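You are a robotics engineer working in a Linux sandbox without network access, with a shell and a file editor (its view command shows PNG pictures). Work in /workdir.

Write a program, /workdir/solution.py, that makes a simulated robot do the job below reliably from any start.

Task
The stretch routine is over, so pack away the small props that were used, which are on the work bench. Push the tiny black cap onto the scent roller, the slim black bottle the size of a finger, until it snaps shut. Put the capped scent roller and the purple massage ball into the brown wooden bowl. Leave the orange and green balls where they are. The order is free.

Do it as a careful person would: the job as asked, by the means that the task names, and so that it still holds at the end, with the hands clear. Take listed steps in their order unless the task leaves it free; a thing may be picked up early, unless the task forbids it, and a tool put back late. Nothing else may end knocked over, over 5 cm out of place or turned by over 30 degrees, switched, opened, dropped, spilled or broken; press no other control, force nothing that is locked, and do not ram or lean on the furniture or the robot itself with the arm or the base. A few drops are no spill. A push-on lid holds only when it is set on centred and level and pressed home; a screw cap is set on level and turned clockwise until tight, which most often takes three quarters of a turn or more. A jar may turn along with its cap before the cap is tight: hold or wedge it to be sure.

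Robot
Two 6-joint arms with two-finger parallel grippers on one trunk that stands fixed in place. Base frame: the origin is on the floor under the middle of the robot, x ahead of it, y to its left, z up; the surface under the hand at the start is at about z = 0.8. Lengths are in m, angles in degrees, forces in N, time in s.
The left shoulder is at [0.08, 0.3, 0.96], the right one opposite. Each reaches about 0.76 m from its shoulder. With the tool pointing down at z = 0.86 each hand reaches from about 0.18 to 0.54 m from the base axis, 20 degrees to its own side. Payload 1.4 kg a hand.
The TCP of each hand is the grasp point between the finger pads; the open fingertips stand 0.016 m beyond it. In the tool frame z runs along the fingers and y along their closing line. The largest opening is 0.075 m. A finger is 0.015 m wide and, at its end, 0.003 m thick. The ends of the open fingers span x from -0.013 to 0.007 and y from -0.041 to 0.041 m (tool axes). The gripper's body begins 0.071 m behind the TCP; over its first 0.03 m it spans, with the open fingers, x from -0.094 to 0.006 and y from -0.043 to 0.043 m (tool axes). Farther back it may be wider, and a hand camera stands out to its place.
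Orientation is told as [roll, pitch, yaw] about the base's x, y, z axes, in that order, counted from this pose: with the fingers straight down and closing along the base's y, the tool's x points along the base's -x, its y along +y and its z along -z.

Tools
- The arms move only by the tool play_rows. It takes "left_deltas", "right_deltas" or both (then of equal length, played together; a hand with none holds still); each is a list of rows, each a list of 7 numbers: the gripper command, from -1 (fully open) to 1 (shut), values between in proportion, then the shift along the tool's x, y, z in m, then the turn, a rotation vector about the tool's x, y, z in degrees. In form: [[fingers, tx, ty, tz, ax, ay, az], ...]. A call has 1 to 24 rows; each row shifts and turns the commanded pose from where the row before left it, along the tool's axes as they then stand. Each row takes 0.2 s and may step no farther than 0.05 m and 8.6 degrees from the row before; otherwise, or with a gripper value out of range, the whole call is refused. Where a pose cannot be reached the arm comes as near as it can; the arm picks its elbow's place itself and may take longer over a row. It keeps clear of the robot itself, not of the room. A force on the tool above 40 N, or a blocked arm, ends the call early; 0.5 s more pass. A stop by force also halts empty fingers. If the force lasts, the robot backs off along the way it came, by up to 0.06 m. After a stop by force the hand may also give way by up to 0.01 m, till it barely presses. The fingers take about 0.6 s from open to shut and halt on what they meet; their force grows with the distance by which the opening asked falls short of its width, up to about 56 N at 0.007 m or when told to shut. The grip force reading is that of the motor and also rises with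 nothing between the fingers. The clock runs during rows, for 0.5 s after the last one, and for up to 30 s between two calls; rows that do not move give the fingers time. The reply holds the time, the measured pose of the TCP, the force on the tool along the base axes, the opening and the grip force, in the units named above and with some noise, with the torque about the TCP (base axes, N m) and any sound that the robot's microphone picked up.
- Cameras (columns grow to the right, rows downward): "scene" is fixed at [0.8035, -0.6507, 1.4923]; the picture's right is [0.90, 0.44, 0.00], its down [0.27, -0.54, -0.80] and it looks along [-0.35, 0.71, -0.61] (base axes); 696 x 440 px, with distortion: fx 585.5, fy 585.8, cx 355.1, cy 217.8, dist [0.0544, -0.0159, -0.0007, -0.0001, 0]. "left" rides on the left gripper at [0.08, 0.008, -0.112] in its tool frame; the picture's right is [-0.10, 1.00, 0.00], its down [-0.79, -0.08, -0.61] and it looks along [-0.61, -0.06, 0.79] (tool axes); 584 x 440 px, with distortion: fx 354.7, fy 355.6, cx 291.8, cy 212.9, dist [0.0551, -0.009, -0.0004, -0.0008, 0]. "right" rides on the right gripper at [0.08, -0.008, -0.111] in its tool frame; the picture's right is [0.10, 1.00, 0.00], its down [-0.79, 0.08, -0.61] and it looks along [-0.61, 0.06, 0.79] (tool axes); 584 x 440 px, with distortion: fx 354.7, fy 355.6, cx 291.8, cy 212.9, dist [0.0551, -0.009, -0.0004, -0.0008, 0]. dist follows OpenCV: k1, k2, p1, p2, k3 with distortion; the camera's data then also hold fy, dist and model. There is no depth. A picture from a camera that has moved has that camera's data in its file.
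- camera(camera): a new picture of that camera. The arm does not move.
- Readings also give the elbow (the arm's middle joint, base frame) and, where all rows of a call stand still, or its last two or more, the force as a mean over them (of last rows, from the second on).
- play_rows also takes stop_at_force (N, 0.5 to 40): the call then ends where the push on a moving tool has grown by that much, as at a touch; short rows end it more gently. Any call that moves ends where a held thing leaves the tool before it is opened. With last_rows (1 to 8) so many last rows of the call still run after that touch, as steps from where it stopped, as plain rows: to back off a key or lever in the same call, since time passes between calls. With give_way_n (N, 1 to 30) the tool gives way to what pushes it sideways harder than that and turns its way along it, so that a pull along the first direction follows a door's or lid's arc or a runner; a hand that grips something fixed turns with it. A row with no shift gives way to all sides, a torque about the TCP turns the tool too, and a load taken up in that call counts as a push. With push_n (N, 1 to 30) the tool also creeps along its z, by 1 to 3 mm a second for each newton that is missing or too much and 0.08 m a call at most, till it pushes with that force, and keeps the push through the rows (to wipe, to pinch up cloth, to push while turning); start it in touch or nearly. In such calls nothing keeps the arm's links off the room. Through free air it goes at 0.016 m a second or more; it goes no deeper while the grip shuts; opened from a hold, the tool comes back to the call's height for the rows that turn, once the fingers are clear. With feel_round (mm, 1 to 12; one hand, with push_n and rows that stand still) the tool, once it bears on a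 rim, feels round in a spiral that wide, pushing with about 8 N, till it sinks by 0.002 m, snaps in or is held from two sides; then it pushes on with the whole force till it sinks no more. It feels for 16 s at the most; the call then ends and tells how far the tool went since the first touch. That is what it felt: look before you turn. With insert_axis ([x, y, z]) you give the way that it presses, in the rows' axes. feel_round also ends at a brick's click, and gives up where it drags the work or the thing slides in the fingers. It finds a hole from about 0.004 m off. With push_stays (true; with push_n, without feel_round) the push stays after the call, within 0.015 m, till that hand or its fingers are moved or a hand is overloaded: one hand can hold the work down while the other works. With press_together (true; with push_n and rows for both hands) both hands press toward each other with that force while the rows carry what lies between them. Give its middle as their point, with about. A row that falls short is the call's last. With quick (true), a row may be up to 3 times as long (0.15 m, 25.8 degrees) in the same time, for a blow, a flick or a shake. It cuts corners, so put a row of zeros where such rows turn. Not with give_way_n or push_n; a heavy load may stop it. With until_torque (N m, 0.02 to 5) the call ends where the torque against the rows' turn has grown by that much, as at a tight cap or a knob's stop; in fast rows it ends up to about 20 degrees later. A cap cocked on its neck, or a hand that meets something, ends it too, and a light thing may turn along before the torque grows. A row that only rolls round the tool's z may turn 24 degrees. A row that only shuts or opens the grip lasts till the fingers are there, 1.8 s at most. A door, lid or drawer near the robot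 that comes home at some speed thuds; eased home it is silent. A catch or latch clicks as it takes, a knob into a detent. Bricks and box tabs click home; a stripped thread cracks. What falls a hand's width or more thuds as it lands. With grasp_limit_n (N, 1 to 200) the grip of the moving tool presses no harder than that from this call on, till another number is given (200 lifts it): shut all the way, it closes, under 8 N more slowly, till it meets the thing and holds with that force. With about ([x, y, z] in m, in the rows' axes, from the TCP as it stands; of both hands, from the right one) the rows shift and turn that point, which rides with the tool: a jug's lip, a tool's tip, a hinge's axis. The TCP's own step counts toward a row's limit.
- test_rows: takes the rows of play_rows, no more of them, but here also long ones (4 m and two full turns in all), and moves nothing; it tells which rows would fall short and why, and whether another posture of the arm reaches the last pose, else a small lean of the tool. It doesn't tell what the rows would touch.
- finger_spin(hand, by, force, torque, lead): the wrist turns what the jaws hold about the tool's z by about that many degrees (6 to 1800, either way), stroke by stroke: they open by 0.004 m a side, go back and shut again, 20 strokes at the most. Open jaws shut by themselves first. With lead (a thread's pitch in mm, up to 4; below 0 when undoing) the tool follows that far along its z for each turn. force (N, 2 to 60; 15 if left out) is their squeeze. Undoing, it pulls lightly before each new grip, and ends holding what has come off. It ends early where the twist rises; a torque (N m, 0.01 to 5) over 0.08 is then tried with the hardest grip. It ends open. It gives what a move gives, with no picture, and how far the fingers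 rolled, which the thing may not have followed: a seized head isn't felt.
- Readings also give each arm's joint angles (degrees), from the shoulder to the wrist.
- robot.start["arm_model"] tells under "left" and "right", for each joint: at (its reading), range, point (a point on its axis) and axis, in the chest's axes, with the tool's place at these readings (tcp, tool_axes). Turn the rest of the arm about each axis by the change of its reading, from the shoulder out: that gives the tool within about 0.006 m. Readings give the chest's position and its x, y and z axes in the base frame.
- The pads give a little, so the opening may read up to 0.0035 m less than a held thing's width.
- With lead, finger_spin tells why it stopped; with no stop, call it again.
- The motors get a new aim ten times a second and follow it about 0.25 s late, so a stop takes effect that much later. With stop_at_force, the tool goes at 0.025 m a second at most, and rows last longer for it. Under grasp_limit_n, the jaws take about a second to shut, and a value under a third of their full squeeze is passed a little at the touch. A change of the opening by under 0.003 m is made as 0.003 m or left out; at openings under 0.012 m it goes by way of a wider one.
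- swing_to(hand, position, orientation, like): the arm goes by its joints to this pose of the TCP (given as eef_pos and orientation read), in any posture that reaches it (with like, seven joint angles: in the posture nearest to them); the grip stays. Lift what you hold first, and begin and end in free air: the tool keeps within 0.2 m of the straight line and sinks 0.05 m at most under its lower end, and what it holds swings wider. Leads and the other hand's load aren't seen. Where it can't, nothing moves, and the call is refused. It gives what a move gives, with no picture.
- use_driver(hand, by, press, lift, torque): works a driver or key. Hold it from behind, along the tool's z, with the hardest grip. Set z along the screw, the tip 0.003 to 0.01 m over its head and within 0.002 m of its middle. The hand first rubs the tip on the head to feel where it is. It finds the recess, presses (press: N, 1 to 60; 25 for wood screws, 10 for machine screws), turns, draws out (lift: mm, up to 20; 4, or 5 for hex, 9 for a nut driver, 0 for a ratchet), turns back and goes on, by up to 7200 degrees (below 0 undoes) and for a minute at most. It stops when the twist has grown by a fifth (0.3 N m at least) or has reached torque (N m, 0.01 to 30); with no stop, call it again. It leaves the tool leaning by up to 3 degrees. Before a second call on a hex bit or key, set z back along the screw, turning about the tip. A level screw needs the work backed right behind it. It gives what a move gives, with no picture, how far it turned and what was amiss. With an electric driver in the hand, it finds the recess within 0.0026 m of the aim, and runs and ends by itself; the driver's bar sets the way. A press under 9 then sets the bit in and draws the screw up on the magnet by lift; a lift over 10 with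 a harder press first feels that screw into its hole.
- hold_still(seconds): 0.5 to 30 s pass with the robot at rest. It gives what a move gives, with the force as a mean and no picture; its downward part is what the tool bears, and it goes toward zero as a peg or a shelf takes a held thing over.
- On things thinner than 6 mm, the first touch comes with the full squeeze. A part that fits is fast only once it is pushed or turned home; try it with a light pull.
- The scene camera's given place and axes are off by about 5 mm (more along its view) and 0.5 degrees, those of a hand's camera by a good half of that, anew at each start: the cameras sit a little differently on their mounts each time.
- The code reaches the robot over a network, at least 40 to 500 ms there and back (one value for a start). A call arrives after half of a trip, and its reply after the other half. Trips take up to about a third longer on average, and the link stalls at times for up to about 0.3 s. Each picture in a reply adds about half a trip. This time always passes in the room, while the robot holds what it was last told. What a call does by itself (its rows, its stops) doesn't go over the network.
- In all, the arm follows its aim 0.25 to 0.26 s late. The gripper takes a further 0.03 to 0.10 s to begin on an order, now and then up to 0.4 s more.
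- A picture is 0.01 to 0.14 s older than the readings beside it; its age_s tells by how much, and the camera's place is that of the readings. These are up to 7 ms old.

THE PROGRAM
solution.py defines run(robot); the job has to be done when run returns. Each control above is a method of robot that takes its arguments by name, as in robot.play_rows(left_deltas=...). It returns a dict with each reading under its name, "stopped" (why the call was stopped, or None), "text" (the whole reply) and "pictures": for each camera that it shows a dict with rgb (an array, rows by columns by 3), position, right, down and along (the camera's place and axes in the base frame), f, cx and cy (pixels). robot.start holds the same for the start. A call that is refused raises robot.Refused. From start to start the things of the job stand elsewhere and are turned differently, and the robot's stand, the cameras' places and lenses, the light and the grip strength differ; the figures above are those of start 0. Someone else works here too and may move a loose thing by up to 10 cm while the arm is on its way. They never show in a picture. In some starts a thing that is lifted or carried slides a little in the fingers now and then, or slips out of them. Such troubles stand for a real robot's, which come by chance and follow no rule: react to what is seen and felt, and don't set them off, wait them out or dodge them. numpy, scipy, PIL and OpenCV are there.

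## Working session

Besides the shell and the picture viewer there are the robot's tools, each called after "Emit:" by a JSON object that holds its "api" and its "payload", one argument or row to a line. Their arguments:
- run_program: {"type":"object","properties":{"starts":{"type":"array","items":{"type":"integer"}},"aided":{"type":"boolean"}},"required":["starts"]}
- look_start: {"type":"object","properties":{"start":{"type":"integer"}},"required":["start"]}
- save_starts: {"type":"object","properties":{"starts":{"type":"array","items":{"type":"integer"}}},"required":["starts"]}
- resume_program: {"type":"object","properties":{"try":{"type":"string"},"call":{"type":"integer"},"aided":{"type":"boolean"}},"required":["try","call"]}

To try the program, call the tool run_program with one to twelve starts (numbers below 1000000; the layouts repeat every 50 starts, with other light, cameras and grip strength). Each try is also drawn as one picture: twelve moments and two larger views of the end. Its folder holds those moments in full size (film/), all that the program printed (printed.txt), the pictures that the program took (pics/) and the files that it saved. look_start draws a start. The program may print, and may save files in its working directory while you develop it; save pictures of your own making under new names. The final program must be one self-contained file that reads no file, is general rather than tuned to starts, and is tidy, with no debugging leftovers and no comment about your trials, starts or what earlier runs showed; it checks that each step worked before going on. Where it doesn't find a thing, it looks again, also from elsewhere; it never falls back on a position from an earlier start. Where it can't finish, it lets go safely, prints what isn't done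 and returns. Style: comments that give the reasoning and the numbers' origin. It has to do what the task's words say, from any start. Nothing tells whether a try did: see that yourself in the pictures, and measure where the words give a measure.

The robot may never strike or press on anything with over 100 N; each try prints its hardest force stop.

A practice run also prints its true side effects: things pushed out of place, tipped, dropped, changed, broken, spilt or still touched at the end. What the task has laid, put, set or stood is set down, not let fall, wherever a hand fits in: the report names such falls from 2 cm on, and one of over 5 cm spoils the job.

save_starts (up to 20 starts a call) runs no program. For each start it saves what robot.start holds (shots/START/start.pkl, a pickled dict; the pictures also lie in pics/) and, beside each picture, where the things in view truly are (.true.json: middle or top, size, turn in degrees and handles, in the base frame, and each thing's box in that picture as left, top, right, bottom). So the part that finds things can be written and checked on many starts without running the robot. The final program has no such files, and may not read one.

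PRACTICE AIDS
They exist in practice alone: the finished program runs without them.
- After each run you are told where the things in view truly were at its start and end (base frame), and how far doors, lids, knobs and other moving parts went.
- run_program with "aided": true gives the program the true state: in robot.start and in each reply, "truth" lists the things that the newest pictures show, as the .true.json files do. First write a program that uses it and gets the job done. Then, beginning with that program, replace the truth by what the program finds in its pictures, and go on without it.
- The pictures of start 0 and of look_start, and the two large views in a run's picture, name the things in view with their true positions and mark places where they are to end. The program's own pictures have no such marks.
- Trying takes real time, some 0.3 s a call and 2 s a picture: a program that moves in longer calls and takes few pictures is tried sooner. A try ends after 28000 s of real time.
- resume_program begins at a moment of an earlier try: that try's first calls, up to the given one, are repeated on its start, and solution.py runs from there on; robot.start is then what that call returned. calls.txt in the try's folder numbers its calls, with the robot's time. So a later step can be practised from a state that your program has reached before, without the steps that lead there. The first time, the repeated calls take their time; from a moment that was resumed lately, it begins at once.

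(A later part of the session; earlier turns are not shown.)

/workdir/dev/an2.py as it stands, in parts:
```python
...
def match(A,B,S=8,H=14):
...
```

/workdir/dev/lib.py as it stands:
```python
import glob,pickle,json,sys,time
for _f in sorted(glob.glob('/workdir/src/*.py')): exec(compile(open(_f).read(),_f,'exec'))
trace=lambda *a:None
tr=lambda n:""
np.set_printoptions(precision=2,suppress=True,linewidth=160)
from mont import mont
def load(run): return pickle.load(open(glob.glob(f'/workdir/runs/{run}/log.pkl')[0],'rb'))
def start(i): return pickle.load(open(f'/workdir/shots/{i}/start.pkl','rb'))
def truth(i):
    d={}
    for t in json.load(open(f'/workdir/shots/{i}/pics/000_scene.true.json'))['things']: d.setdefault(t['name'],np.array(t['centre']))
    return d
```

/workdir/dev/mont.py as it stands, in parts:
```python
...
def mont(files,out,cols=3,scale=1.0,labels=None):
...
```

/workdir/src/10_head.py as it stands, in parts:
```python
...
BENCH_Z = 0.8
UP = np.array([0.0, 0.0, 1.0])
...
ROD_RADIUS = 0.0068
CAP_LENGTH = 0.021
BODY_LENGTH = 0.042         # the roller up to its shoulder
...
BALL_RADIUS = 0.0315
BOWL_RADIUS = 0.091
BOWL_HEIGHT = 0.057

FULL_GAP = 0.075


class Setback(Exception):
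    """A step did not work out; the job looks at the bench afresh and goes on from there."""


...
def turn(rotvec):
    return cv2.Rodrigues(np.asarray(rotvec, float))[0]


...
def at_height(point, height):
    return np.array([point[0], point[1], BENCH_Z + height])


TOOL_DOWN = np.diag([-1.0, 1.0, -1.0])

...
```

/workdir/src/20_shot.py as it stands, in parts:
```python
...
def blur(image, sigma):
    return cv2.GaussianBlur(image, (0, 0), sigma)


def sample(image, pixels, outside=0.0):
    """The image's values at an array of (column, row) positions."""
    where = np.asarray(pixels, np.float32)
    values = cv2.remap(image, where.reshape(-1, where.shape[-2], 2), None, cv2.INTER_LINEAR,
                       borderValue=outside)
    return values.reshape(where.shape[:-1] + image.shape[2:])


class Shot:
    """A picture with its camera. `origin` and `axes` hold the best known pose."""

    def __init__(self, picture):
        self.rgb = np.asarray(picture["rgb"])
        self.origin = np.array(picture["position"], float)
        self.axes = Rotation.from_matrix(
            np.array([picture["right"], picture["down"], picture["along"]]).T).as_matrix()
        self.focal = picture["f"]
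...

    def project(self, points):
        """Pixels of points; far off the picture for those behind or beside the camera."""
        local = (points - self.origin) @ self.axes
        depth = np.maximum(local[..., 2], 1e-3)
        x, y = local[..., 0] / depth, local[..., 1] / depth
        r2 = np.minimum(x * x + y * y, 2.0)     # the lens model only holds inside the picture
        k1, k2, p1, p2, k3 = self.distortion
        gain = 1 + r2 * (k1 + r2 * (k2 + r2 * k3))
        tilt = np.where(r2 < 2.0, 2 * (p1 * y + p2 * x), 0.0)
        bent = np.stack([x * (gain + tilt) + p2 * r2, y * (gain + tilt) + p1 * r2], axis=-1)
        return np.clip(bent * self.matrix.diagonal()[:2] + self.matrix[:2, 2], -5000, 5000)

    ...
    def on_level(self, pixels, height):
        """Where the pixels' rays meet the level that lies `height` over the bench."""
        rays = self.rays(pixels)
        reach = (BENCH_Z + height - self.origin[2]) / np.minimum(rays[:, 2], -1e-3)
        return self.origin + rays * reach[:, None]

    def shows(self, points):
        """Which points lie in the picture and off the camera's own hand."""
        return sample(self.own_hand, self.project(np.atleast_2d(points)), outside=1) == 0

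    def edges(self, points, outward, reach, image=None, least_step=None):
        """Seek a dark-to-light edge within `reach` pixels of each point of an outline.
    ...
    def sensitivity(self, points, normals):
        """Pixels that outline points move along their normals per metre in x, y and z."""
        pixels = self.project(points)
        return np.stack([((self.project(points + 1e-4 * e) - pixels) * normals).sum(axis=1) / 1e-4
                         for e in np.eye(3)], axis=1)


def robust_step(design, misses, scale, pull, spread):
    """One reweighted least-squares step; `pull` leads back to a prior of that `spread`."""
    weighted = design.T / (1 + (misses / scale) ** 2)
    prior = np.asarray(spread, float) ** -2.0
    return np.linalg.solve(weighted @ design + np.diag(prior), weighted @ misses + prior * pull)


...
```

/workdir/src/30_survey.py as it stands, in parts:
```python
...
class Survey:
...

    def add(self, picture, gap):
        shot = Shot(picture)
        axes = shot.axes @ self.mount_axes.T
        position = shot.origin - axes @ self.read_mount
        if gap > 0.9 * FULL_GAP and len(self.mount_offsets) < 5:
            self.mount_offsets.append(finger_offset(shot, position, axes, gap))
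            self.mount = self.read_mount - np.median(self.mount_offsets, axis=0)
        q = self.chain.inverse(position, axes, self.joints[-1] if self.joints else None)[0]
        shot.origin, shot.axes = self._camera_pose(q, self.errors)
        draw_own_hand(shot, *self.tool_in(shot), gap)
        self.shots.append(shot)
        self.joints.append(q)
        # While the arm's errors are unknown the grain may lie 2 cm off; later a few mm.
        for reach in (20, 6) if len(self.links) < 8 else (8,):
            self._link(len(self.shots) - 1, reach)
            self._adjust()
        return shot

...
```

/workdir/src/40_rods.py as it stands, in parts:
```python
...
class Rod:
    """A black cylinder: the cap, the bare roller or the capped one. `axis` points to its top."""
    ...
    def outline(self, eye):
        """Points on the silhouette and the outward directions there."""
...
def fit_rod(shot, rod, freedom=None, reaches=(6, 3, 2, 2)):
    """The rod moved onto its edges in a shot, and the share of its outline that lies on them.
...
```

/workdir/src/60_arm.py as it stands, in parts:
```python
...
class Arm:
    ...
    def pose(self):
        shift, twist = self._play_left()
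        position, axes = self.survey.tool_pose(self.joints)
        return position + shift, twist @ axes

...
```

View /workdir/start0/pics/000_scene.png

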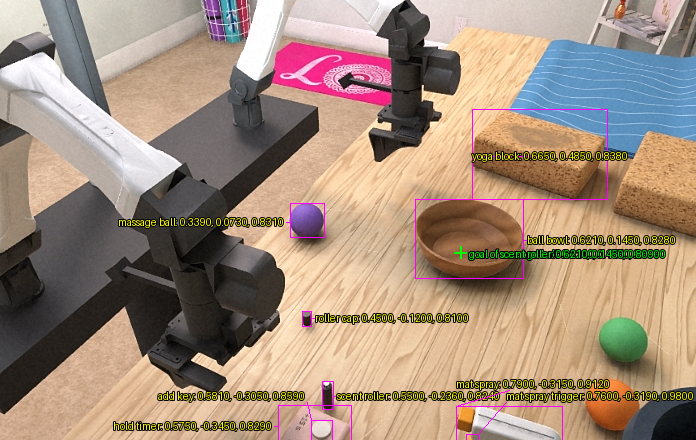

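```bash
cd /workdir && cat dev/mont.py; ls shots/0 shots/0/pics runs/007_start12 runs/007_start12/film; cat shots/0/pics/000_scene.true.json | head -c 3500; python3 dev/mont.py /tmp/m.png 3 1 shots/{5,11}/pics/000_{scene,left,right}.png
```

```text
import cv2, numpy as np, sys
def mont(files,out,cols=3,scale=1.0,labels=None):
    ims=[]
    for k,f in enumerate(files):
        im=cv2.imread(f) if isinstance(f,str) else f.copy()
        if scale!=1: im=cv2.resize(im,None,fx=scale,fy=scale,interpolation=cv2.INTER_AREA if scale<1 else cv2.INTER_CUBIC)
        lab=labels[k] if labels else (f if isinstance(f,str) else '')
        cv2.putText(im,str(lab),(3,14),0,0.45,(0,0,0),3);cv2.putText(im,str(lab),(3,14),0,0.45,(0,255,255),1)
        ims.append(im)
    h=max(i.shape[0] for i in ims);w=max(i.shape[1] for i in ims)
    rows=(len(ims)+cols-1)//cols
    M=np.zeros((rows*h,cols*w,3),np.uint8)
    for k,im in enumerate(ims):
        M[k//cols*h:k//cols*h+im.shape[0],k%cols*w:k%cols*w+im.shape[1]]=im
    cv2.imwrite(out,M)
if __name__=='__main__':
    mont(sys.argv[4:],sys.argv[1],int(sys.argv[2]),float(sys.argv[3]))
runs/007_start12:
calls.txt
film
film.png
log.pkl
log.txt
pics
printed.txt
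solution.py

runs/007_start12/film:
00_0s.png
01_6s.png
02_17s.png
03_23s.png
04_28s.png
05_39s.png
06_45s.png
07_57s.png
08_63s.png
09_69s.png
10_82s.png
11_86s.png

shots/0:
pics
start.pkl

shots/0/pics:
000_left.json
000_left.png
000_left.true.json
000_right.json
000_right.png
000_right.true.json
000_scene.json
000_scene.png
000_scene.true.json
{"time_s": 0.0, "things": [{"name": "scent roller", "centre": [0.55, -0.236, 0.824], "size": [0.014, 0.014, 0.048], "yaw": 177.0, "tilt": 0, "foot_top_z": [0.8, 0.848], "box": [322, 381, 333, 409]}, {"name": "massage ball", "centre": [0.339, 0.073, 0.831], "size": [0.063, 0.063, 0.063], "yaw": -151.0, "tilt": 0, "foot_top_z": [0.8, 0.863], "box": [290, 203, 324, 237]}, {"name": "ball bowl", "centre": [0.621, 0.145, 0.828], "size": [0.184, 0.179, 0.057], "yaw": 44.0, "tilt": 0, "foot_top_z": [0.8, 0.857], "box": [415, 199, 523, 278]}, {"name": "add key", "centre": [0.581, -0.305, 0.859], "moves": "slides", "axis": [0.0, 0.0, -1.0], "now": -0.0, "shut_open": [0.0, 0.002], "box": [311, 420, 332, 440]}, {"name": "hold timer", "centre": [0.575, -0.345, 0.829], "size": [0.13, 0.07, 0.058], "yaw": -90.0, "tilt": 0, "foot_top_z": [0.8, 0.858], "box": [278, 405, 351, 442]}, {"name": "roller cap", "centre": [0.45, -0.12, 0.81], "size": [0.014, 0.014, 0.021], "yaw": 0.0, "tilt": 0, "foot_top_z": [0.8, 0.821], "box": [302, 311, 311, 326]}, {"name": "sponge", "centre": [0.675, -0.325, 0.816], "corners": [[0.653, -0.276, 0.803], [0.638, -0.364, 0.803], [0.697, -0.374, 0.817], [0.712, -0.286, 0.829]], "top_z": 0.832}, {"name": "yoga block", "centre": [0.665, 0.485, 0.838], "size": [0.228, 0.152, 0.076], "yaw": -9.0, "tilt": 0, "foot_top_z": [0.8, 0.876], "box": [472, 109, 607, 199]}, {"name": "mat spray trigger", "centre": [0.76, -0.319, 0.98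], "handles": [[0.753, -0.32, 0.975]], "moves": "turns", "axis": [0.14, -0.99, 0.0], "pivot": [0.764, -0.319, 1.003], "now": -0.0, "shut_open": [0.0, 20.0], "box": [466, 434, 478, 443]}, {"name": "stretch strap", "centre": [0.731, -0.499, 0.819], "corners": [[0.568, -0.425, 0.802], [0.568, -0.465, 0.802], [0.773, -0.55, 0.801], [0.781, -0.471, 0.801]], "top_z": 0.841, "own_corners": [[0.568, -0.465, 0.802], [0.761, -0.52, 0.801], [0.761, -0.52, 0.841], [0.568, -0.425, 0.802]], "lies_open": 0.21}, {"name": "mat spray", "centre": [0.79, -0.315, 0.912], "size": [0.099, 0.052, 0.225], "yaw": 8.0, "tilt": 0, "foot_top_z": [0.8, 1.025], "box": [456, 406, 562, 443]}]}
```

View /tmp/m.png

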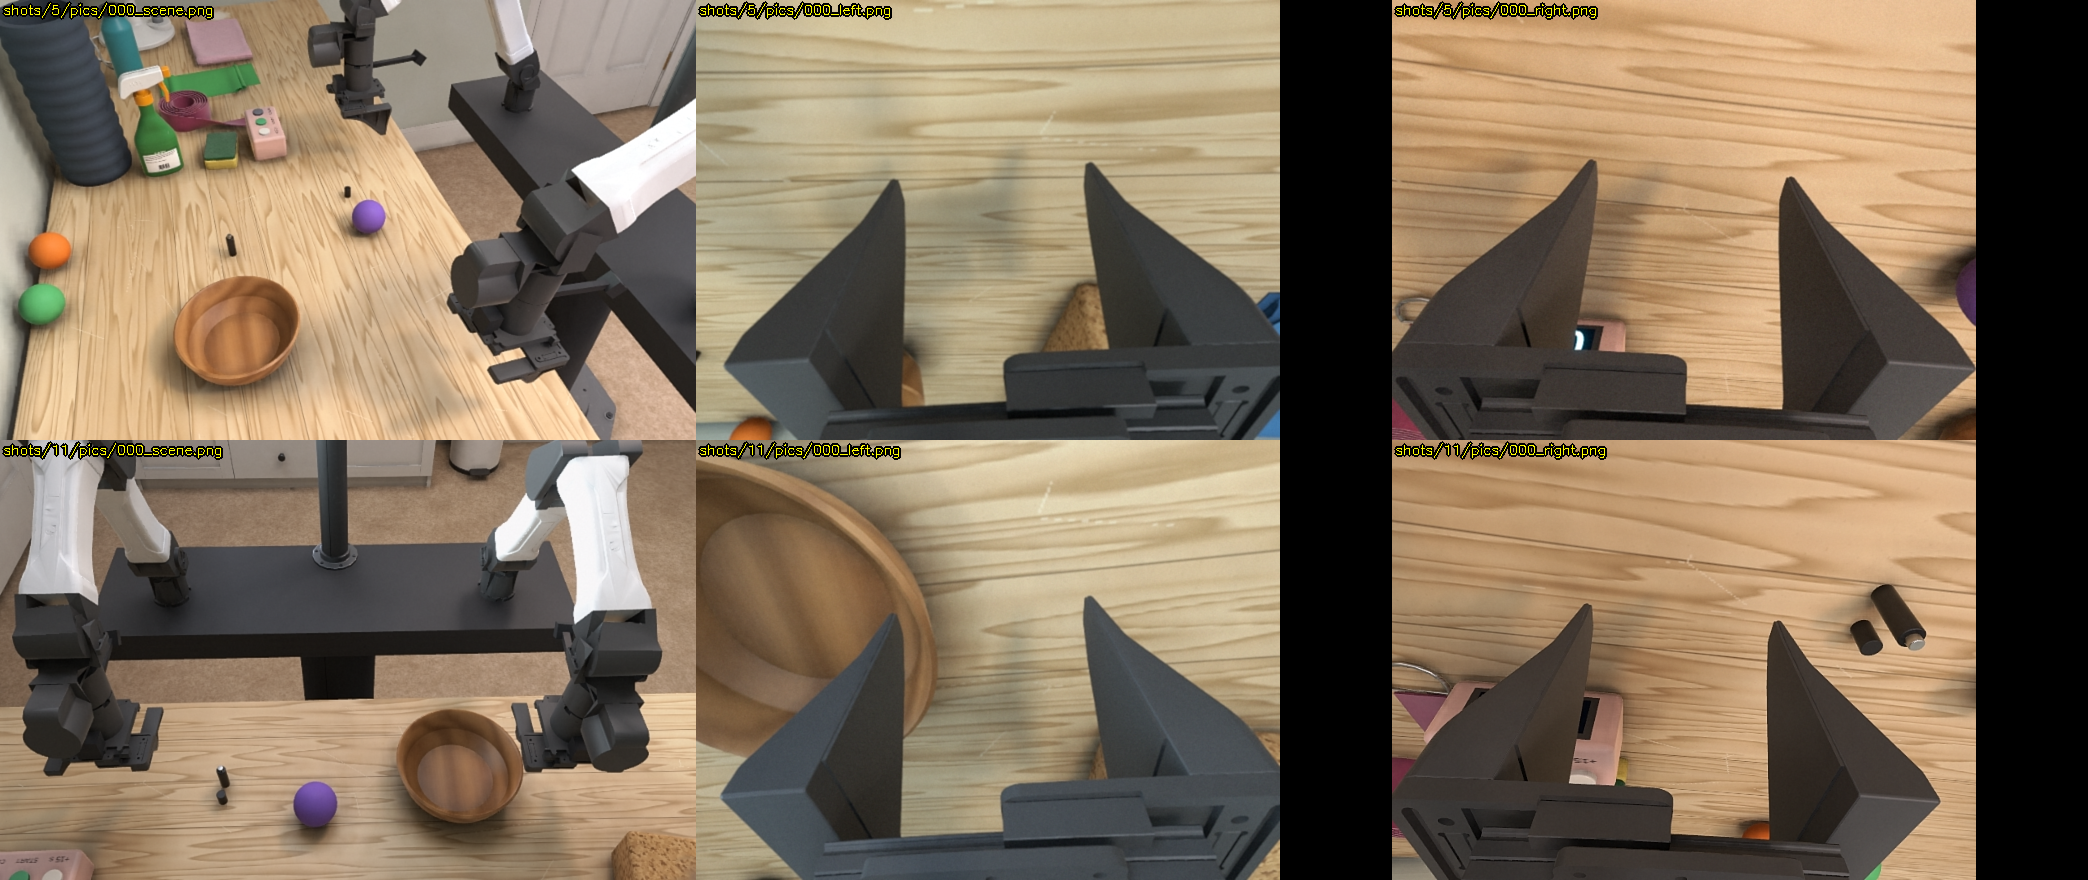

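```bash
cd /workdir/dev && cat > t4.py <<'E'
from lib import *
ims=[]
for i in range(40):
    s=Shot(start(i)['pictures']['scene']);T=truth(i)
    L=np.log(blur(s.rgb.astype(np.float32)+4,1.0))-np.log(s.wood_colour)
    a=np.linspace(0,6.28,60);ring=np.c_[np.cos(a),np.sin(a),0*a]
    def col(P):
        v=sample(L,s.project(P),outside=np.nan);v=v[~np.isnan(v[:,0])];f=np.c_[v[:,0]-v[:,1],v[:,1]-v[:,2],v[:,1]]
        return np.percentile(f,[5,50,95],axis=0).T.round(2).tolist() if len(f) else None
    b=at_height(T['ball bowl'],.057)
    if i%3==0: print(i,'bowl',col(np.vstack([b+ring*r for r in (.02,.04,.06,.075)])),'out',col(b+ring*.115),'\n    ball',col(T['massage ball']+ring*.015) if 'massage ball' in T else None)
    c=s.project(b).astype(int);im=cv2.copyMakeBorder(s.rgb[...,::-1],100,100,100,100,0)[c[1]+30:c[1]+180,c[0]+10:c[0]+190];ims.append(im)
mont(ims,'/tmp/m.png',8,1.2,list(range(40)))
E
python3 t4.py
```

```text
0 bowl [[0.15, 0.2, 0.25], [0.11, 0.2, 0.32], [-1.11, -0.73, -0.48]] out [[-0.05, 0.01, 0.2], [-0.02, 0.05, 0.26], [-1.34, -0.09, 0.03]] 
    ball [[0.13, 0.17, 0.2], [-0.89, -0.86, -0.81], [-1.01, -0.85, -0.63]]
3 bowl [[-0.2, 0.19, 0.27], [-0.3, 0.14, 0.29], [-0.91, -0.54, 0.49]] out [[-0.19, -0.03, -0.0], [-0.3, -0.05, 0.01], [-0.71, 0.07, 0.49]] 
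    ball [[0.12, 0.17, 0.19], [-0.97, -0.96, -0.92], [-0.57, -0.48, -0.33]]
6 bowl [[0.23, 0.27, 0.32], [0.13, 0.28, 0.39], [-1.0, -0.61, -0.41]] out [[0.01, 0.04, 0.14], [0.04, 0.08, 0.17], [-1.02, -0.06, 0.17]] 
    ball [[0.16, 0.21, 0.24], [-0.84, -0.83, -0.78], [-0.67, -0.48, -0.29]]
9 bowl [[0.17, 0.22, 0.28], [0.13, 0.19, 0.34], [-0.97, -0.52, -0.32]] out [[-0.03, -0.0, 0.02], [-0.03, 0.02, 0.06], [-0.37, -0.02, 0.15]] 
    ball [[0.13, 0.16, 0.18], [-0.9, -0.88, -0.78], [-0.59, -0.46, -0.35]]
12 bowl [[-0.14, 0.11, 0.26], [-0.21, 0.04, 0.36], [-1.07, -0.4, -0.01]] out [[-0.1, -0.0, 0.04], [-0.12, -0.01, 0.16], [-1.15, -0.03, 0.18]] 
    ball [[0.11, 0.15, 0.19], [-0.9, -0.87, -0.76], [-1.02, -0.87, -0.59]]
15 bowl [[0.09, 0.19, 0.24], [-0.01, 0.17, 0.3], [-1.0, -0.65, -0.4]] out [[-0.06, 0.0, 0.06], [-0.04, 0.01, 0.15], [-1.0, -0.08, 0.31]] 
    ball [[0.12, 0.14, 0.16], [-0.91, -0.89, -0.85], [-0.82, -0.59, -0.37]]
18 bowl [[0.11, 0.22, 0.26], [0.07, 0.21, 0.3], [-1.06, -0.5, -0.23]] out [[-0.01, 0.02, 0.24], [-0.02, 0.02, 0.25], [-1.0, -0.01, 0.11]] 
    ball [[0.09, 0.12, 0.14], [-0.96, -0.94, -0.91], [-0.78, -0.64, -0.5]]
21 bowl [[0.13, 0.18, 0.24], [-0.01, 0.11, 0.25], [-0.75, -0.49, -0.26]] out [[-0.19, -0.04, -0.01], [-0.32, -0.06, -0.03], [-0.77, 0.12, 0.19]] 
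    ball [[0.11, 0.13, 0.13], [-0.99, -0.98, -0.95], [-0.61, -0.45, -0.31]]
24 bowl [[0.17, 0.23, 0.28], [0.05, 0.22, 0.3], [-0.8, -0.46, -0.22]] out [[-0.01, 0.01, 0.03], [0.0, 0.03, 0.07], [-0.28, 0.05, 0.12]] 
    ball [[0.13, 0.16, 0.19], [-0.92, -0.91, -0.88], [-0.57, -0.48, -0.34]]
27 bowl [[0.11, 0.17, 0.23], [0.02, 0.16, 0.27], [-0.71, -0.43, -0.16]] out [[-0.19, -0.04, -0.01], [-0.27, -0.01, 0.02], [-0.76, 0.1, 0.19]] 
    ball [[0.09, 0.12, 0.13], [-0.94, -0.93, -0.9], [-0.56, -0.43, -0.3]]
30 bowl [[0.07, 0.11, 0.3], [-0.0, 0.09, 0.42], [-1.03, -0.33, -0.12]] out [[-0.13, 0.0, 0.05], [-0.17, 0.02, 0.17], [-0.91, -0.15, 0.26]] 
    ball [[0.13, 0.17, 0.19], [-0.84, -0.82, -0.77], [-0.73, -0.57, -0.3]]
33 bowl [[0.16, 0.21, 0.26], [0.1, 0.2, 0.33], [-1.11, -0.69, -0.42]] out [[-0.04, 0.01, 0.19], [-0.03, 0.06, 0.25], [-1.37, -0.25, -0.01]] 
    ball [[0.12, 0.15, 0.19], [-0.9, -0.87, -0.8], [-1.13, -0.96, -0.64]]
36 bowl [[-0.16, 0.1, 0.25], [-0.21, 0.02, 0.32], [-0.97, -0.5, -0.24]] out [[-0.18, -0.03, 0.01], [-0.25, -0.01, 0.07], [-0.91, -0.16, 0.16]] 
    ball [[0.12, 0.17, 0.2], [-0.89, -0.86, -0.83], [-0.8, -0.6, -0.36]]
39 bowl [[0.15, 0.22, 0.27], [0.04, 0.22, 0.31], [-1.05, -0.73, -0.43]] out [[-0.02, 0.03, 0.33], [-0.01, 0.06, 0.36], [-1.07, -0.36, 0.04]] 
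    ball [[0.13, 0.17, 0.18], [-0.93, -0.9, -0.87], [-0.94, -0.74, -0.51]]
```

View /tmp/m.png

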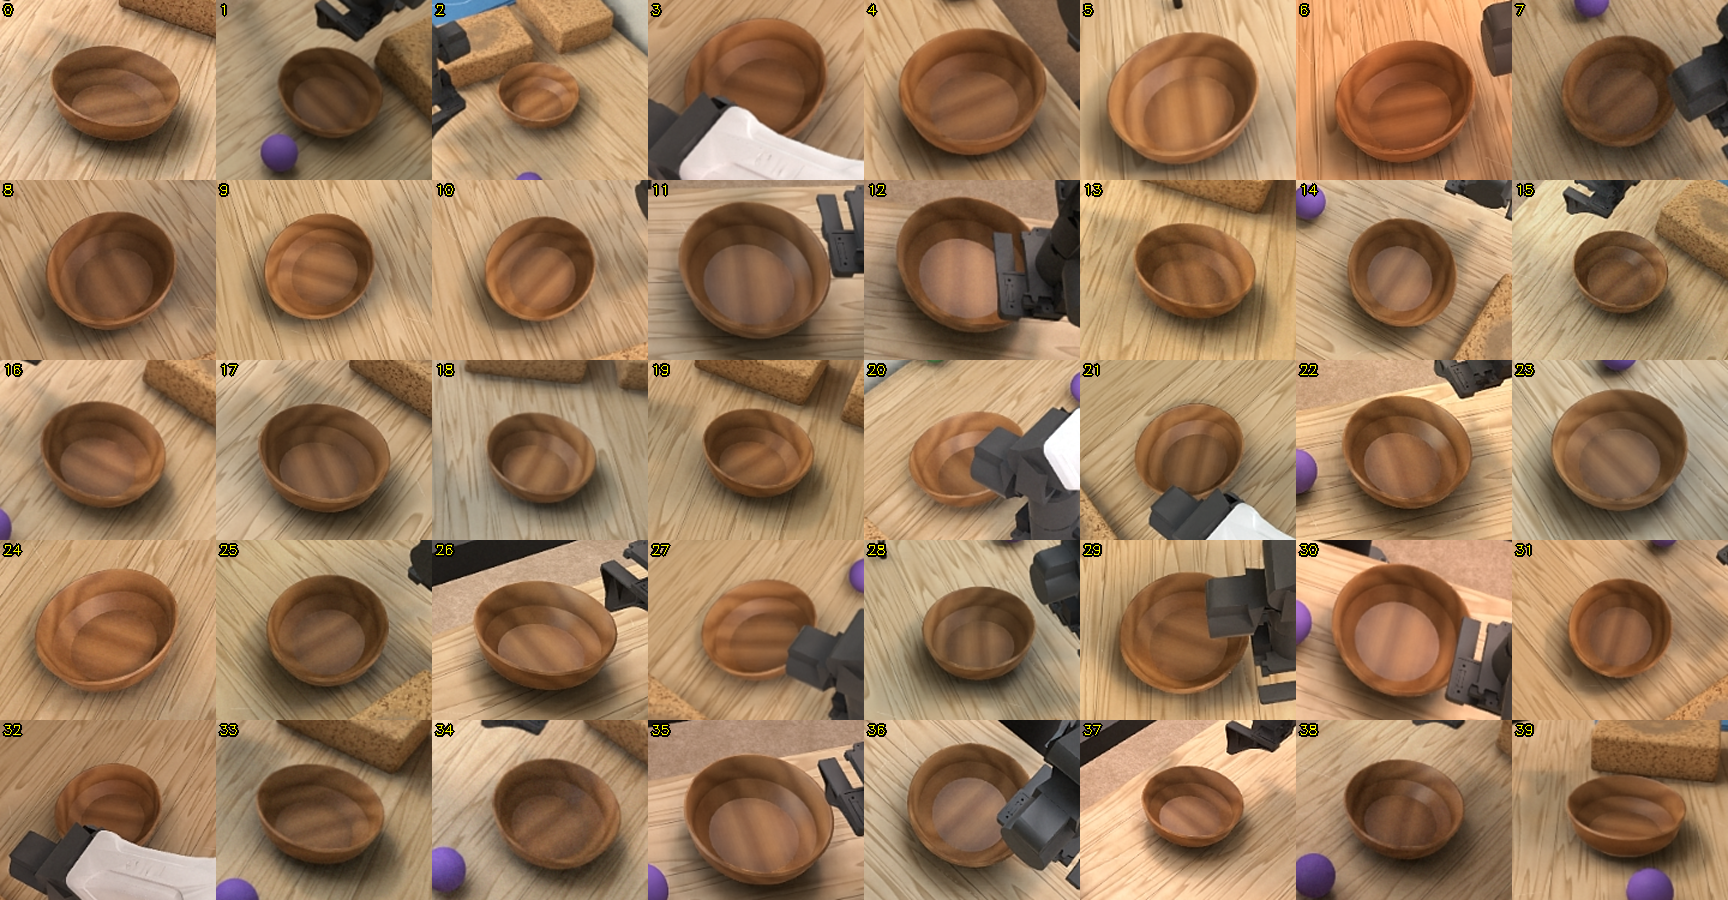

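```bash
cd /workdir/dev && cat > t4.py <<'E'
from lib import *
ims=[]
P=[start(i)['pictures']['scene'] for i in (2,39,30,20,32,27,1,37)]+[start(11)['pictures']['left']]
for p in P:
    s=Shot(p)
    L=np.log(blur(s.rgb.astype(np.float32)+4,1.0))-np.log(s.wood_colour)
    w=L[...,0]-L[...,1];y=L[...,1]-L[...,2]
    f=w-0.4*y
    im=cv2.applyColorMap(np.clip((f+.1)/.35*255,0,255).astype(np.uint8),cv2.COLORMAP_JET);ims.append(im)
mont(ims,'/tmp/m.png',3,.8,list(range(40)))
E
python3 t4.py
```

```text
(no output)
```

View /tmp/m.png

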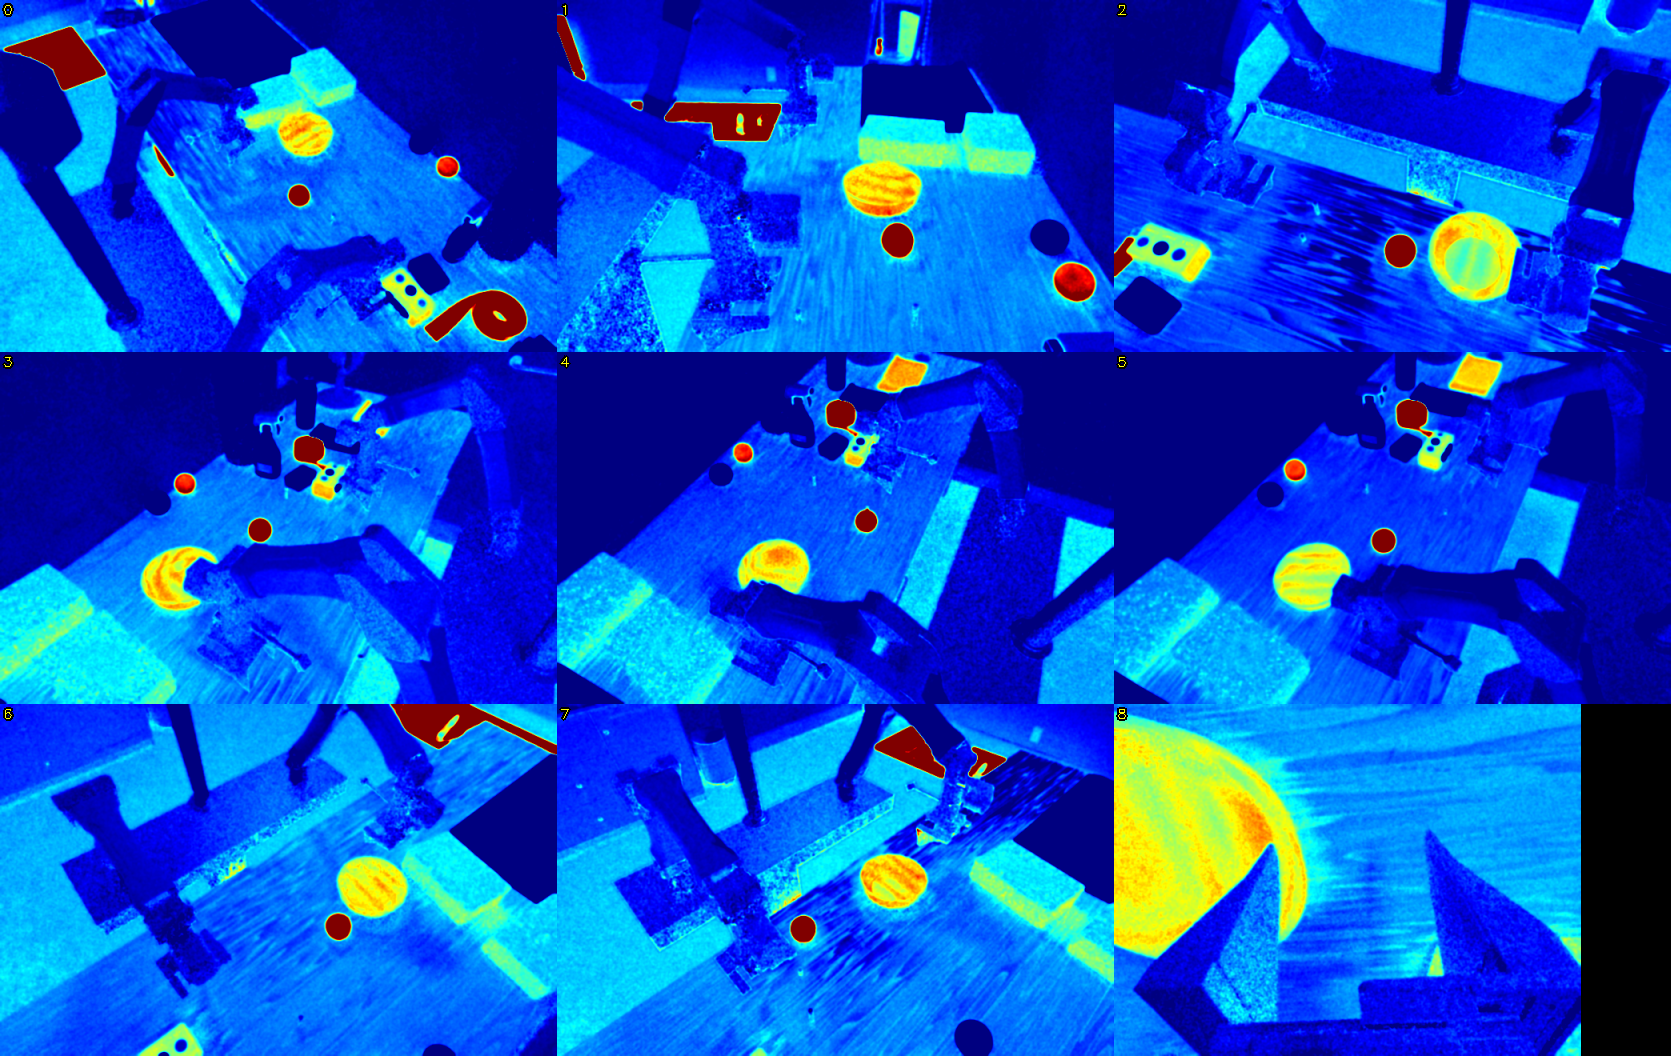

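```bash
cd /workdir && python3 - <<'E'
import re
p='src/20_shot.py';s=open(p).read()
a=s.index('class Shot:');b=s.index('    def project(')
s=s[:a]+'''def hues(colour):
    """Redness and yellowness of colours, as log ratios that brightness does not change.

    Grain and shadow deepen red-over-green by 0.4 of green-over-blue; redness leaves that out.
    """
    red, green, blue = np.moveaxis(np.log(colour), -1, 0)
    return red - green - 0.4 * (green - blue), green - blue


class Shot:
    """A picture with its camera. `origin` and `axes` hold the best known pose.

    Colours are told relative to the bare bench, which takes out the camera's cast.
    """

    def __init__(self, picture, earlier=None):
        self.rgb = np.asarray(picture["rgb"])
        self.origin = np.array(picture["position"], float)
        self.axes = Rotation.from_matrix(
            np.array([picture["right"], picture["down"], picture["along"]]).T).as_matrix()
        self.focal = picture["f"]
        self.matrix = np.array([[self.focal, 0.0, picture["cx"]],
                                [0.0, picture.get("fy", self.focal), picture["cy"]],
                                [0.0, 0.0, 1.0]])
        self.distortion = np.array(picture.get("dist", np.zeros(5)), float)
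        self.value = blur(self.rgb.astype(np.float32), 0.6).max(axis=2)
        self.own_hand = np.zeros(self.value.shape, np.uint8)

        colour = blur(self.rgb.astype(np.float32) + 4, 1.2)
        self.wood_colour = self._wood_colour(colour, earlier)
        self.wood_value = self.wood_colour.max()
        self.red, self.yellow = hues(colour / self.wood_colour)
        wood = ((self.red > -0.15) & (self.red < 0.055) & (self.yellow > -0.17)
                & (self.yellow < 0.25) & (colour[..., 1] > 0.55 * self.wood_colour[1]))
        square = np.ones((5, 5), np.uint8)
        self.wood = cv2.erode(cv2.morphologyEx(wood.astype(np.uint8), cv2.MORPH_CLOSE, square),
                              square)

    @staticmethod
    def _wood_colour(colour, earlier):
        """The commonest light, warm colour, unless that is the bowl's."""
        red, yellow = hues(colour)
        warm = (np.abs(red) < 0.3) & (yellow > 0.12) & (yellow < 0.7) & (colour[..., 1] > 70)
        if warm.sum() < 500:
            return earlier.wood_colour if earlier else np.median(colour, axis=(0, 1))
        wood = np.median(colour[warm & (red < np.percentile(red[warm], 30) + 0.05)], axis=0)
        if earlier and hues(wood / earlier.wood_colour)[0] > 0.035:
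            return earlier.wood_colour
        return wood

'''+s[b:]
open(p,'w').write(s)
p='src/30_survey.py';s=open(p).read()
s=s.replace('''    def add(self, picture, gap):
        shot = Shot(picture)''','''    def add(self, picture, gap):
        shot = Shot(picture, self.shots[-1] if self.shots else None)''')
open(p,'w').write(s)
p='src/10_head.py';s=open(p).read()
s=s.replace('''TOOL_DOWN =''','''def level(angles):
    """Level unit vectors at these angles from the base's x."""
    return np.stack([np.cos(angles), np.sin(angles), np.zeros_like(angles)], axis=-1)


def grid(xs, ys, height):
    """Points at a height over the bench, indexed by x and then y."""
    x, y = np.meshgrid(xs, ys, indexing="ij")
    return np.stack([x, y, np.full_like(x, BENCH_Z + height)], axis=-1)


TOOL_DOWN =''')
s=s.replace('''FULL_GAP = 0.075
''','''FULL_GAP = 0.075

# Things are sought in the stretch of bench that the arms can reach, and a little beyond.
SEARCH_X = (0.15, 0.95)
SEARCH_Y = (-0.55, 0.55)
''')
open(p,'w').write(s)
E
cat >> src/40_rods.py <<'E'
def silhouette(shot, rod):
    mask = np.zeros_like(shot.own_hand)
    corners = np.round(16 * shot.project(rod.outline(shot.origin)[0])).astype(np.int32)
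    return cv2.fillConvexPoly(mask, cv2.convexHull(corners), 1, shift=4) > shot.own_hand


def in_search_area(point):
    return SEARCH_X[0] < point[0] < SEARCH_X[1] and SEARCH_Y[0] < point[1] < SEARCH_Y[1]


def dark_blobs(shot):
    """Masks and pixels of the dark spots on wood that are about as large as a rod."""
    dark = (shot.value < 0.42 * shot.wood_value) & (shot.yellow < 0.05) & (shot.own_hand == 0)
    wooden = (shot.yellow > -0.22) & (np.abs(shot.red) < 0.2) & ~dark
    count, labels, stats, middles = cv2.connectedComponentsWithStats(dark.astype(np.uint8))
    for k in range(1, count):
        place = shot.on_level(middles[k], 0.015)[0]
        area = stats[k, cv2.CC_STAT_AREA] * (np.linalg.norm(place - shot.origin) / shot.focal) ** 2
        # From half of a rod's end to twice the capped roller's side.
        if not (in_search_area(place) and 0.7e-4 < area < 18e-4):
            continue
        blob = labels == k
        around = (cv2.dilate(blob.astype(np.uint8), np.ones((9, 9), np.uint8)) > shot.own_hand)
        if wooden[around & ~blob].mean() > 0.6:
            yield blob, np.argwhere(blob)[:, ::-1]


def find_rods(shot, lengths):
    """The best match in a shot for a rod of each of these lengths, where there is one."""
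    best = {}
    for blob, pixels in dark_blobs(shot):
        flat = shot.on_level(pixels, ROD_RADIUS)
        longest = np.linalg.eigh(np.cov(flat.T))[1][:, -1]
        matches = []
        for length in lengths:
            guesses = [Rod(length, shot.on_level(pixels.mean(axis=0), length / 2)[0])]
            # The cap is too stubby for its blob's long axis to tell how it lies.
            guesses += [Rod(length, flat.mean(axis=0), turn(UP * angle) @ longest)
                        for angle in ((0.0, 0.8, -0.8, 1.6) if length == CAP_LENGTH else (0.0,))]
            for guess in guesses:
                rod, on_edges = fit_rod(shot, guess)
                shape = silhouette(shot, rod)
                overlap = (shape & blob).sum() / (shape | blob).sum()
                # From afar a rod that lies along the view looks as if it stood; it mostly does.
                matches.append(((on_edges + overlap) / 2 + 0.08 * rod.stands, rod))
                trace2(length, rod.stands, round(on_edges, 2), round(overlap, 2), rod.centre)  # DEV
        score, rod = max(matches, key=lambda match: match[0])
        if score > max(0.65, best.get(rod.length, (0.0,))[0]):
            best[rod.length] = score, rod
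            rod.score = score  # DEV
    return {length: rod for length, (_, rod) in best.items()}


E
cat > src/50_round.py <<'E'
# ---------------------------------------------------------------- the ball and the bowl

def purple(shot):
    """The massage ball reads 0.5 redder and 0.9 less yellow than the bench."""
    mask = (shot.red > 0.25) & (shot.yellow < -0.62) & (shot.red < -0.9 * shot.yellow)
    return cv2.morphologyEx(mask.astype(np.uint8), cv2.MORPH_OPEN, np.ones((3, 3), np.uint8))


def find_ball(shot, floor=0.0):
    """The centre of the purple ball where it rests `floor` over the bench, or None."""
    best, best_share = None, 0.3    # a third of its outline is enough to place it
    for contour in cv2.findContours(purple(shot), cv2.RETR_EXTERNAL, cv2.CHAIN_APPROX_NONE)[0]:
        pixels = contour[::1 + len(contour) // 150, 0]
        rough = shot.on_level(pixels.mean(axis=0), floor + BALL_RADIUS)[0]
        if len(contour) < 20 or not in_search_area(rough):
            continue
        steps = np.arange(-0.05, 0.0501, 0.001)
        centres = grid(rough[0] + steps, rough[1] + steps, floor + BALL_RADIUS).reshape(-1, 3)
        rays, to_centres = shot.rays(pixels), centres - shot.origin
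        beside = np.sqrt(np.maximum((to_centres ** 2).sum(axis=1)[:, None]
                                    - (to_centres @ rays.T) ** 2, 0.0)) - BALL_RADIUS
        # Where something hides the ball its outline runs inside the disc, but never outside.
        k = np.abs(np.clip(beside, -0.003, 0.01)).sum(axis=1).argmin()
        grazing = pixels[np.abs(beside[k]) < 0.003] - shot.project(centres[k])
        share = len(np.unique(np.arctan2(*grazing.T) // (np.pi / 12))) / 24
        if share > best_share and beside[k].max() < 0.008:
            best, best_share = centres[k], share
    return best


def find_bowl(shot):
    """The middle of the bowl's foot, or None."""
    # The bowl is 0.1 to 0.17 redder than the bench, the cork blocks about half of that.
    brown = np.clip((shot.red - 0.07) / 0.04, -1, 1)
    brown *= (shot.yellow > -0.15) & (np.abs(shot.red) < 0.21) & (shot.own_hand == 0)
    cell = 0.004
    cells = grid(np.arange(*SEARCH_X, cell), np.arange(*SEARCH_Y, cell), BOWL_HEIGHT)
    radius = np.hypot(*np.mgrid[-29:30, -29:30]) * cell - BOWL_RADIUS
    kernel = np.select([radius < -0.025, radius < 0.0, radius < 0.022], [0.4, 1.0, -1.0])
    scores = cv2.filter2D(sample(brown, shot.project(cells)), -1, kernel / np.abs(kernel).sum(),
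                          borderType=cv2.BORDER_CONSTANT)
    centre = cells.reshape(-1, 3)[scores.argmax()]
    outward = level(np.linspace(0, 2 * np.pi, 72, endpoint=False))
    for slack in (0.02, 0.012, 0.006, 0.006):
        rim = centre + BOWL_RADIUS * outward
        reach = 2 + int(slack * shot.focal / np.linalg.norm(centre - shot.origin))
        normals, misses, found = shot.edges(rim, outward, reach, -brown, 0.15)
        # Where the outer wall, which overhangs by 25 degrees, faces the camera, the rim is
        # brown on brown.
        found &= shot.shows(rim) & (((shot.origin - rim) * (outward - 0.7 * UP)).sum(axis=1) < 0)
        design = shot.sensitivity(rim, normals)[found, :2]
        centre = centre + np.r_[robust_step(design, misses[found], reach / 2, 0.0, [0.01] * 2), 0]
    trace2('bowl', scores.max(), found.sum())  # DEV
    return at_height(centre, 0.0) if scores.max() > 0.15 and found.sum() >= 18 else None


E
cd dev; sed -i 's/^trace=lambda.*/trace=trace2=lambda *a:None/' lib.py; cat > t4.py <<'E'
from lib import *
for i in range(40):
    t=time.time()
    s=Shot(start(i)['pictures']['scene']);T=truth(i)
    b=find_ball(s);w=find_bowl(s);r=find_rods(s,(CAP_LENGTH,BODY_LENGTH))
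    e=lambda p,n:'None' if p is None else (((p-T[n])[:2]*1e3).round().astype(int) if n in T else ('?',p[:2]))
    R=lambda L,n:(str(e(r[L].centre,n)),'S' if r[L].stands else 'LY',round(float(r[L].score),2)) if L in r else ('MISS',n in T)
    print(i,'ball',e(b,'massage ball'),'bowl',e(w,'ball bowl'),'cap',R(CAP_LENGTH,'roller cap'),'rol',R(BODY_LENGTH,'scent roller'),'%.1f'%(time.time()-t))
E
python3 t4.py
```

```text
0 ball [-4 14] bowl [6 7] cap ('MISS', True) rol ('[4 4]', 'S', 0.7) 0.1
1 ball [3 3] bowl [12 -1] cap ('MISS', True) rol ('MISS', True) 0.1
2 ball [-15  -3] bowl [-15 -12] cap ('[  91 -266]', 'S', 0.73) rol ('MISS', True) 0.2
3 ball [ 12 -12] bowl [ 7 -7] cap ('[12 -7]', 'S', 0.77) rol ('[12 -7]', 'S', 0.78) 0.2
4 ball [-8 -6] bowl [ 0 -2] cap ('[ -4 -12]', 'S', 0.66) rol ('MISS', True) 0.1
5 ball [3 6] bowl [7 8] cap ('[8 4]', 'S', 0.71) rol ('[7 2]', 'S', 0.71) 0.1
6 ball [-7 -1] bowl [ 1 18] cap ('MISS', True) rol ('MISS', True) 0.1
7 ball [4 4] bowl [3 4] cap ('[-1  2]', 'S', 0.68) rol ('MISS', True) 0.2
8 ball [ -5 -10] bowl [-2  3] cap ('[-2 -4]', 'S', 0.68) rol ('MISS', True) 0.1
9 ball [ 7 -1] bowl [ 7 -6] cap ('[ 9 -4]', 'S', 0.75) rol ('MISS', True) 0.2
10 ball [ 0 -9] bowl [3 1] cap ('[ 3 -2]', 'S', 0.68) rol ('MISS', True) 0.1
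11 ball [-5  1] bowl [ 0 -4] cap ('[-2 -2]', 'S', 0.74) rol ('[-2 -2]', 'S', 0.71) 0.1
12 ball [-14   0] bowl [-7 -4] cap ('[-10  -5]', 'S', 0.74) rol ('MISS', True) 0.1
13 ball [-1 10] bowl [7 7] cap ('MISS', True) rol ('MISS', True) 0.0
14 ball [3 1] bowl [11 -1] cap ('[ 7 -2]', 'S', 0.71) rol ('MISS', True) 0.2
15 ball [-3 -5] bowl [ 3 -9] cap ('MISS', True) rol ('MISS', True) 0.1
16 ball [-6 -1] bowl [ -4 -15] cap ('MISS', True) rol ('[-5 -4]', 'S', 0.67) 0.1
17 ball [-2 -5] bowl [  5 -11] cap ('MISS', True) rol ('[ 2 -3]', 'S', 0.74) 0.1
18 ball [ -2 -11] bowl [ -4 -19] cap ('[ 0 -6]', 'S', 0.81) rol ('[-2 -7]', 'S', 0.74) 0.2
19 ball [-1  1] bowl [ 2 -4] cap ('MISS', True) rol ('[3 5]', 'S', 0.66) 0.1
20 ball [-7 16] bowl [-6 16] cap ('MISS', True) rol ('[-2 17]', 'S', 0.85) 0.1
21 ball [-11   1] bowl [-7  4] cap ('[-7 -2]', 'S', 0.83) rol ('[-5 -3]', 'S', 0.84) 0.1
22 ball [-8  5] bowl [ 6 -2] cap ('MISS', True) rol ('[-3 -2]', 'S', 0.66) 0.1
23 ball [-6 -5] bowl [ 2 -3] cap ('[ -3 -10]', 'S', 0.81) rol ('[-1 -9]', 'S', 0.79) 0.2
24 ball [ 2 -1] bowl [ 3 -1] cap ('[ 5 -2]', 'S', 0.8) rol ('[ 5 -3]', 'S', 0.78) 0.1
25 ball [-1  0] bowl [-2  3] cap ('MISS', True) rol ('MISS', True) 0.1
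26 ball [-6  5] bowl [0 4] cap ('MISS', True) rol ('MISS', True) 0.0
27 ball [0 2] bowl [-8  1] cap ('[-1 -1]', 'S', 0.7) rol ('[-2 -1]', 'S', 0.71) 0.1
28 ball [-18   1] bowl [-6  7] cap ('[-11   2]', 'S', 0.69) rol ('MISS', True) 0.1
29 ball [11 -1] bowl [6 6] cap ('[10  4]', 'S', 0.74) rol ('MISS', True) 0.2
30 ball [ 4 -5] bowl [ 4 -4] cap ('[ 1 -6]', 'S', 0.71) rol ('MISS', True) 0.1
31 ball [-2 -9] bowl [ 3 -2] cap ('MISS', True) rol ('MISS', True) 0.1
32 ball [-3  1] bowl [-1  5] cap ('MISS', True) rol ('MISS', True) 0.1
33 ball [-7  5] bowl [-6 -6] cap ('MISS', True) rol ('MISS', True) 0.1
34 ball [14  7] bowl [21  5] cap ('MISS', True) rol ('[16  9]', 'S', 0.67) 0.1
35 ball [3 2] bowl [13 -4] cap ('MISS', True) rol ('MISS', True) 0.1
36 ball [ -4 -13] bowl [-2 -4] cap ('[ 0 -8]', 'S', 0.77) rol ('[ 0 -6]', 'S', 0.65) 0.2
37 ball [-8 19] bowl [-3 13] cap ('MISS', True) rol ('[-5 12]', 'S', 0.67) 0.1
38 ball [-6  9] bowl [-3  0] cap ('MISS', True) rol ('[-6  5]', 'S', 0.72) 0.1
39 ball [2 2] bowl [9 2] cap ('[5 2]', 'S', 0.73) rol ('[5 1]', 'S', 0.65) 0.2
```

```bash
cd /workdir/dev; cat > t5.py <<'E'
from lib import *
import lib
ims=[]
for i in (0,1,6,9,13,25,31,32,33,35):
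    s=Shot(start(i)['pictures']['scene']);T=truth(i);out=[]
    lib.trace2=lambda *a:out.append(a) if a[1] else 0
    r=find_rods(s,(CAP_LENGTH,BODY_LENGTH));print(i,[(o[0],float(o[2]),float(o[3])) for o in out][:6])
    for n,L in (('roller cap',CAP_LENGTH),('scent roller',BODY_LENGTH)):
        c=s.project(T[n]).astype(int);rod,_=fit_rod(s,Rod(L,at_height(T[n],L/2)),reaches=(10,6,3,2,2))
        im=cv2.copyMakeBorder(s.rgb[...,::-1],100,100,100,100,0)[c[1]+76:c[1]+124,c[0]+82:c[0]+118]
        im=cv2.resize(im,None,fx=6,fy=6,interpolation=0)
        for p in (s.project(rod.outline(s.origin)[0])-c+[18.5,24.5])*6: cv2.circle(im,tuple(p.astype(int).tolist()),1,(0,255,0))
        ims.append(im)
mont(ims,'/tmp/m.png',7,1)
E
python3 t5.py
```

```text
0 [(0.021, 0.17, 0.21), (0.042, 0.13, 0.23), (0.021, 0.69, 0.37), (0.042, 1.0, 0.24)]
1 [(0.021, 0.15, 0.17), (0.042, 0.07, 0.18)]
6 [(0.021, 0.23, 0.13), (0.042, 0.12, 0.1)]
9 [(0.021, 0.17, 0.17), (0.042, 0.12, 0.14), (0.021, 0.0, 0.15), (0.042, 0.0, 0.07), (0.021, 1.0, 0.33), (0.042, 0.71, 0.22)]
13 []
25 [(0.021, 0.27, 0.11), (0.042, 0.36, 0.05), (0.021, 0.17, 0.26), (0.042, 0.0, 0.17), (0.021, 0.08, 0.36), (0.042, 0.03, 0.24)]
31 [(0.021, 0.35, 0.25), (0.042, 0.23, 0.18)]
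32 [(0.021, 0.17, 0.19), (0.042, 0.03, 0.15), (0.021, 0.1, 0.1), (0.042, 0.06, 0.08), (0.021, 0.0, 0.16), (0.042, 0.1, 0.1)]
33 [(0.021, 0.12, 0.17), (0.042, 0.04, 0.12), (0.021, 0.0, 0.33), (0.042, 0.0, 0.28), (0.021, 0.73, 0.2), (0.042, 0.99, 0.14)]
35 [(0.021, 0.23, 0.12), (0.042, 0.1, 0.08), (0.021, 0.73, 0.19), (0.042, 1.0, 0.13)]
```

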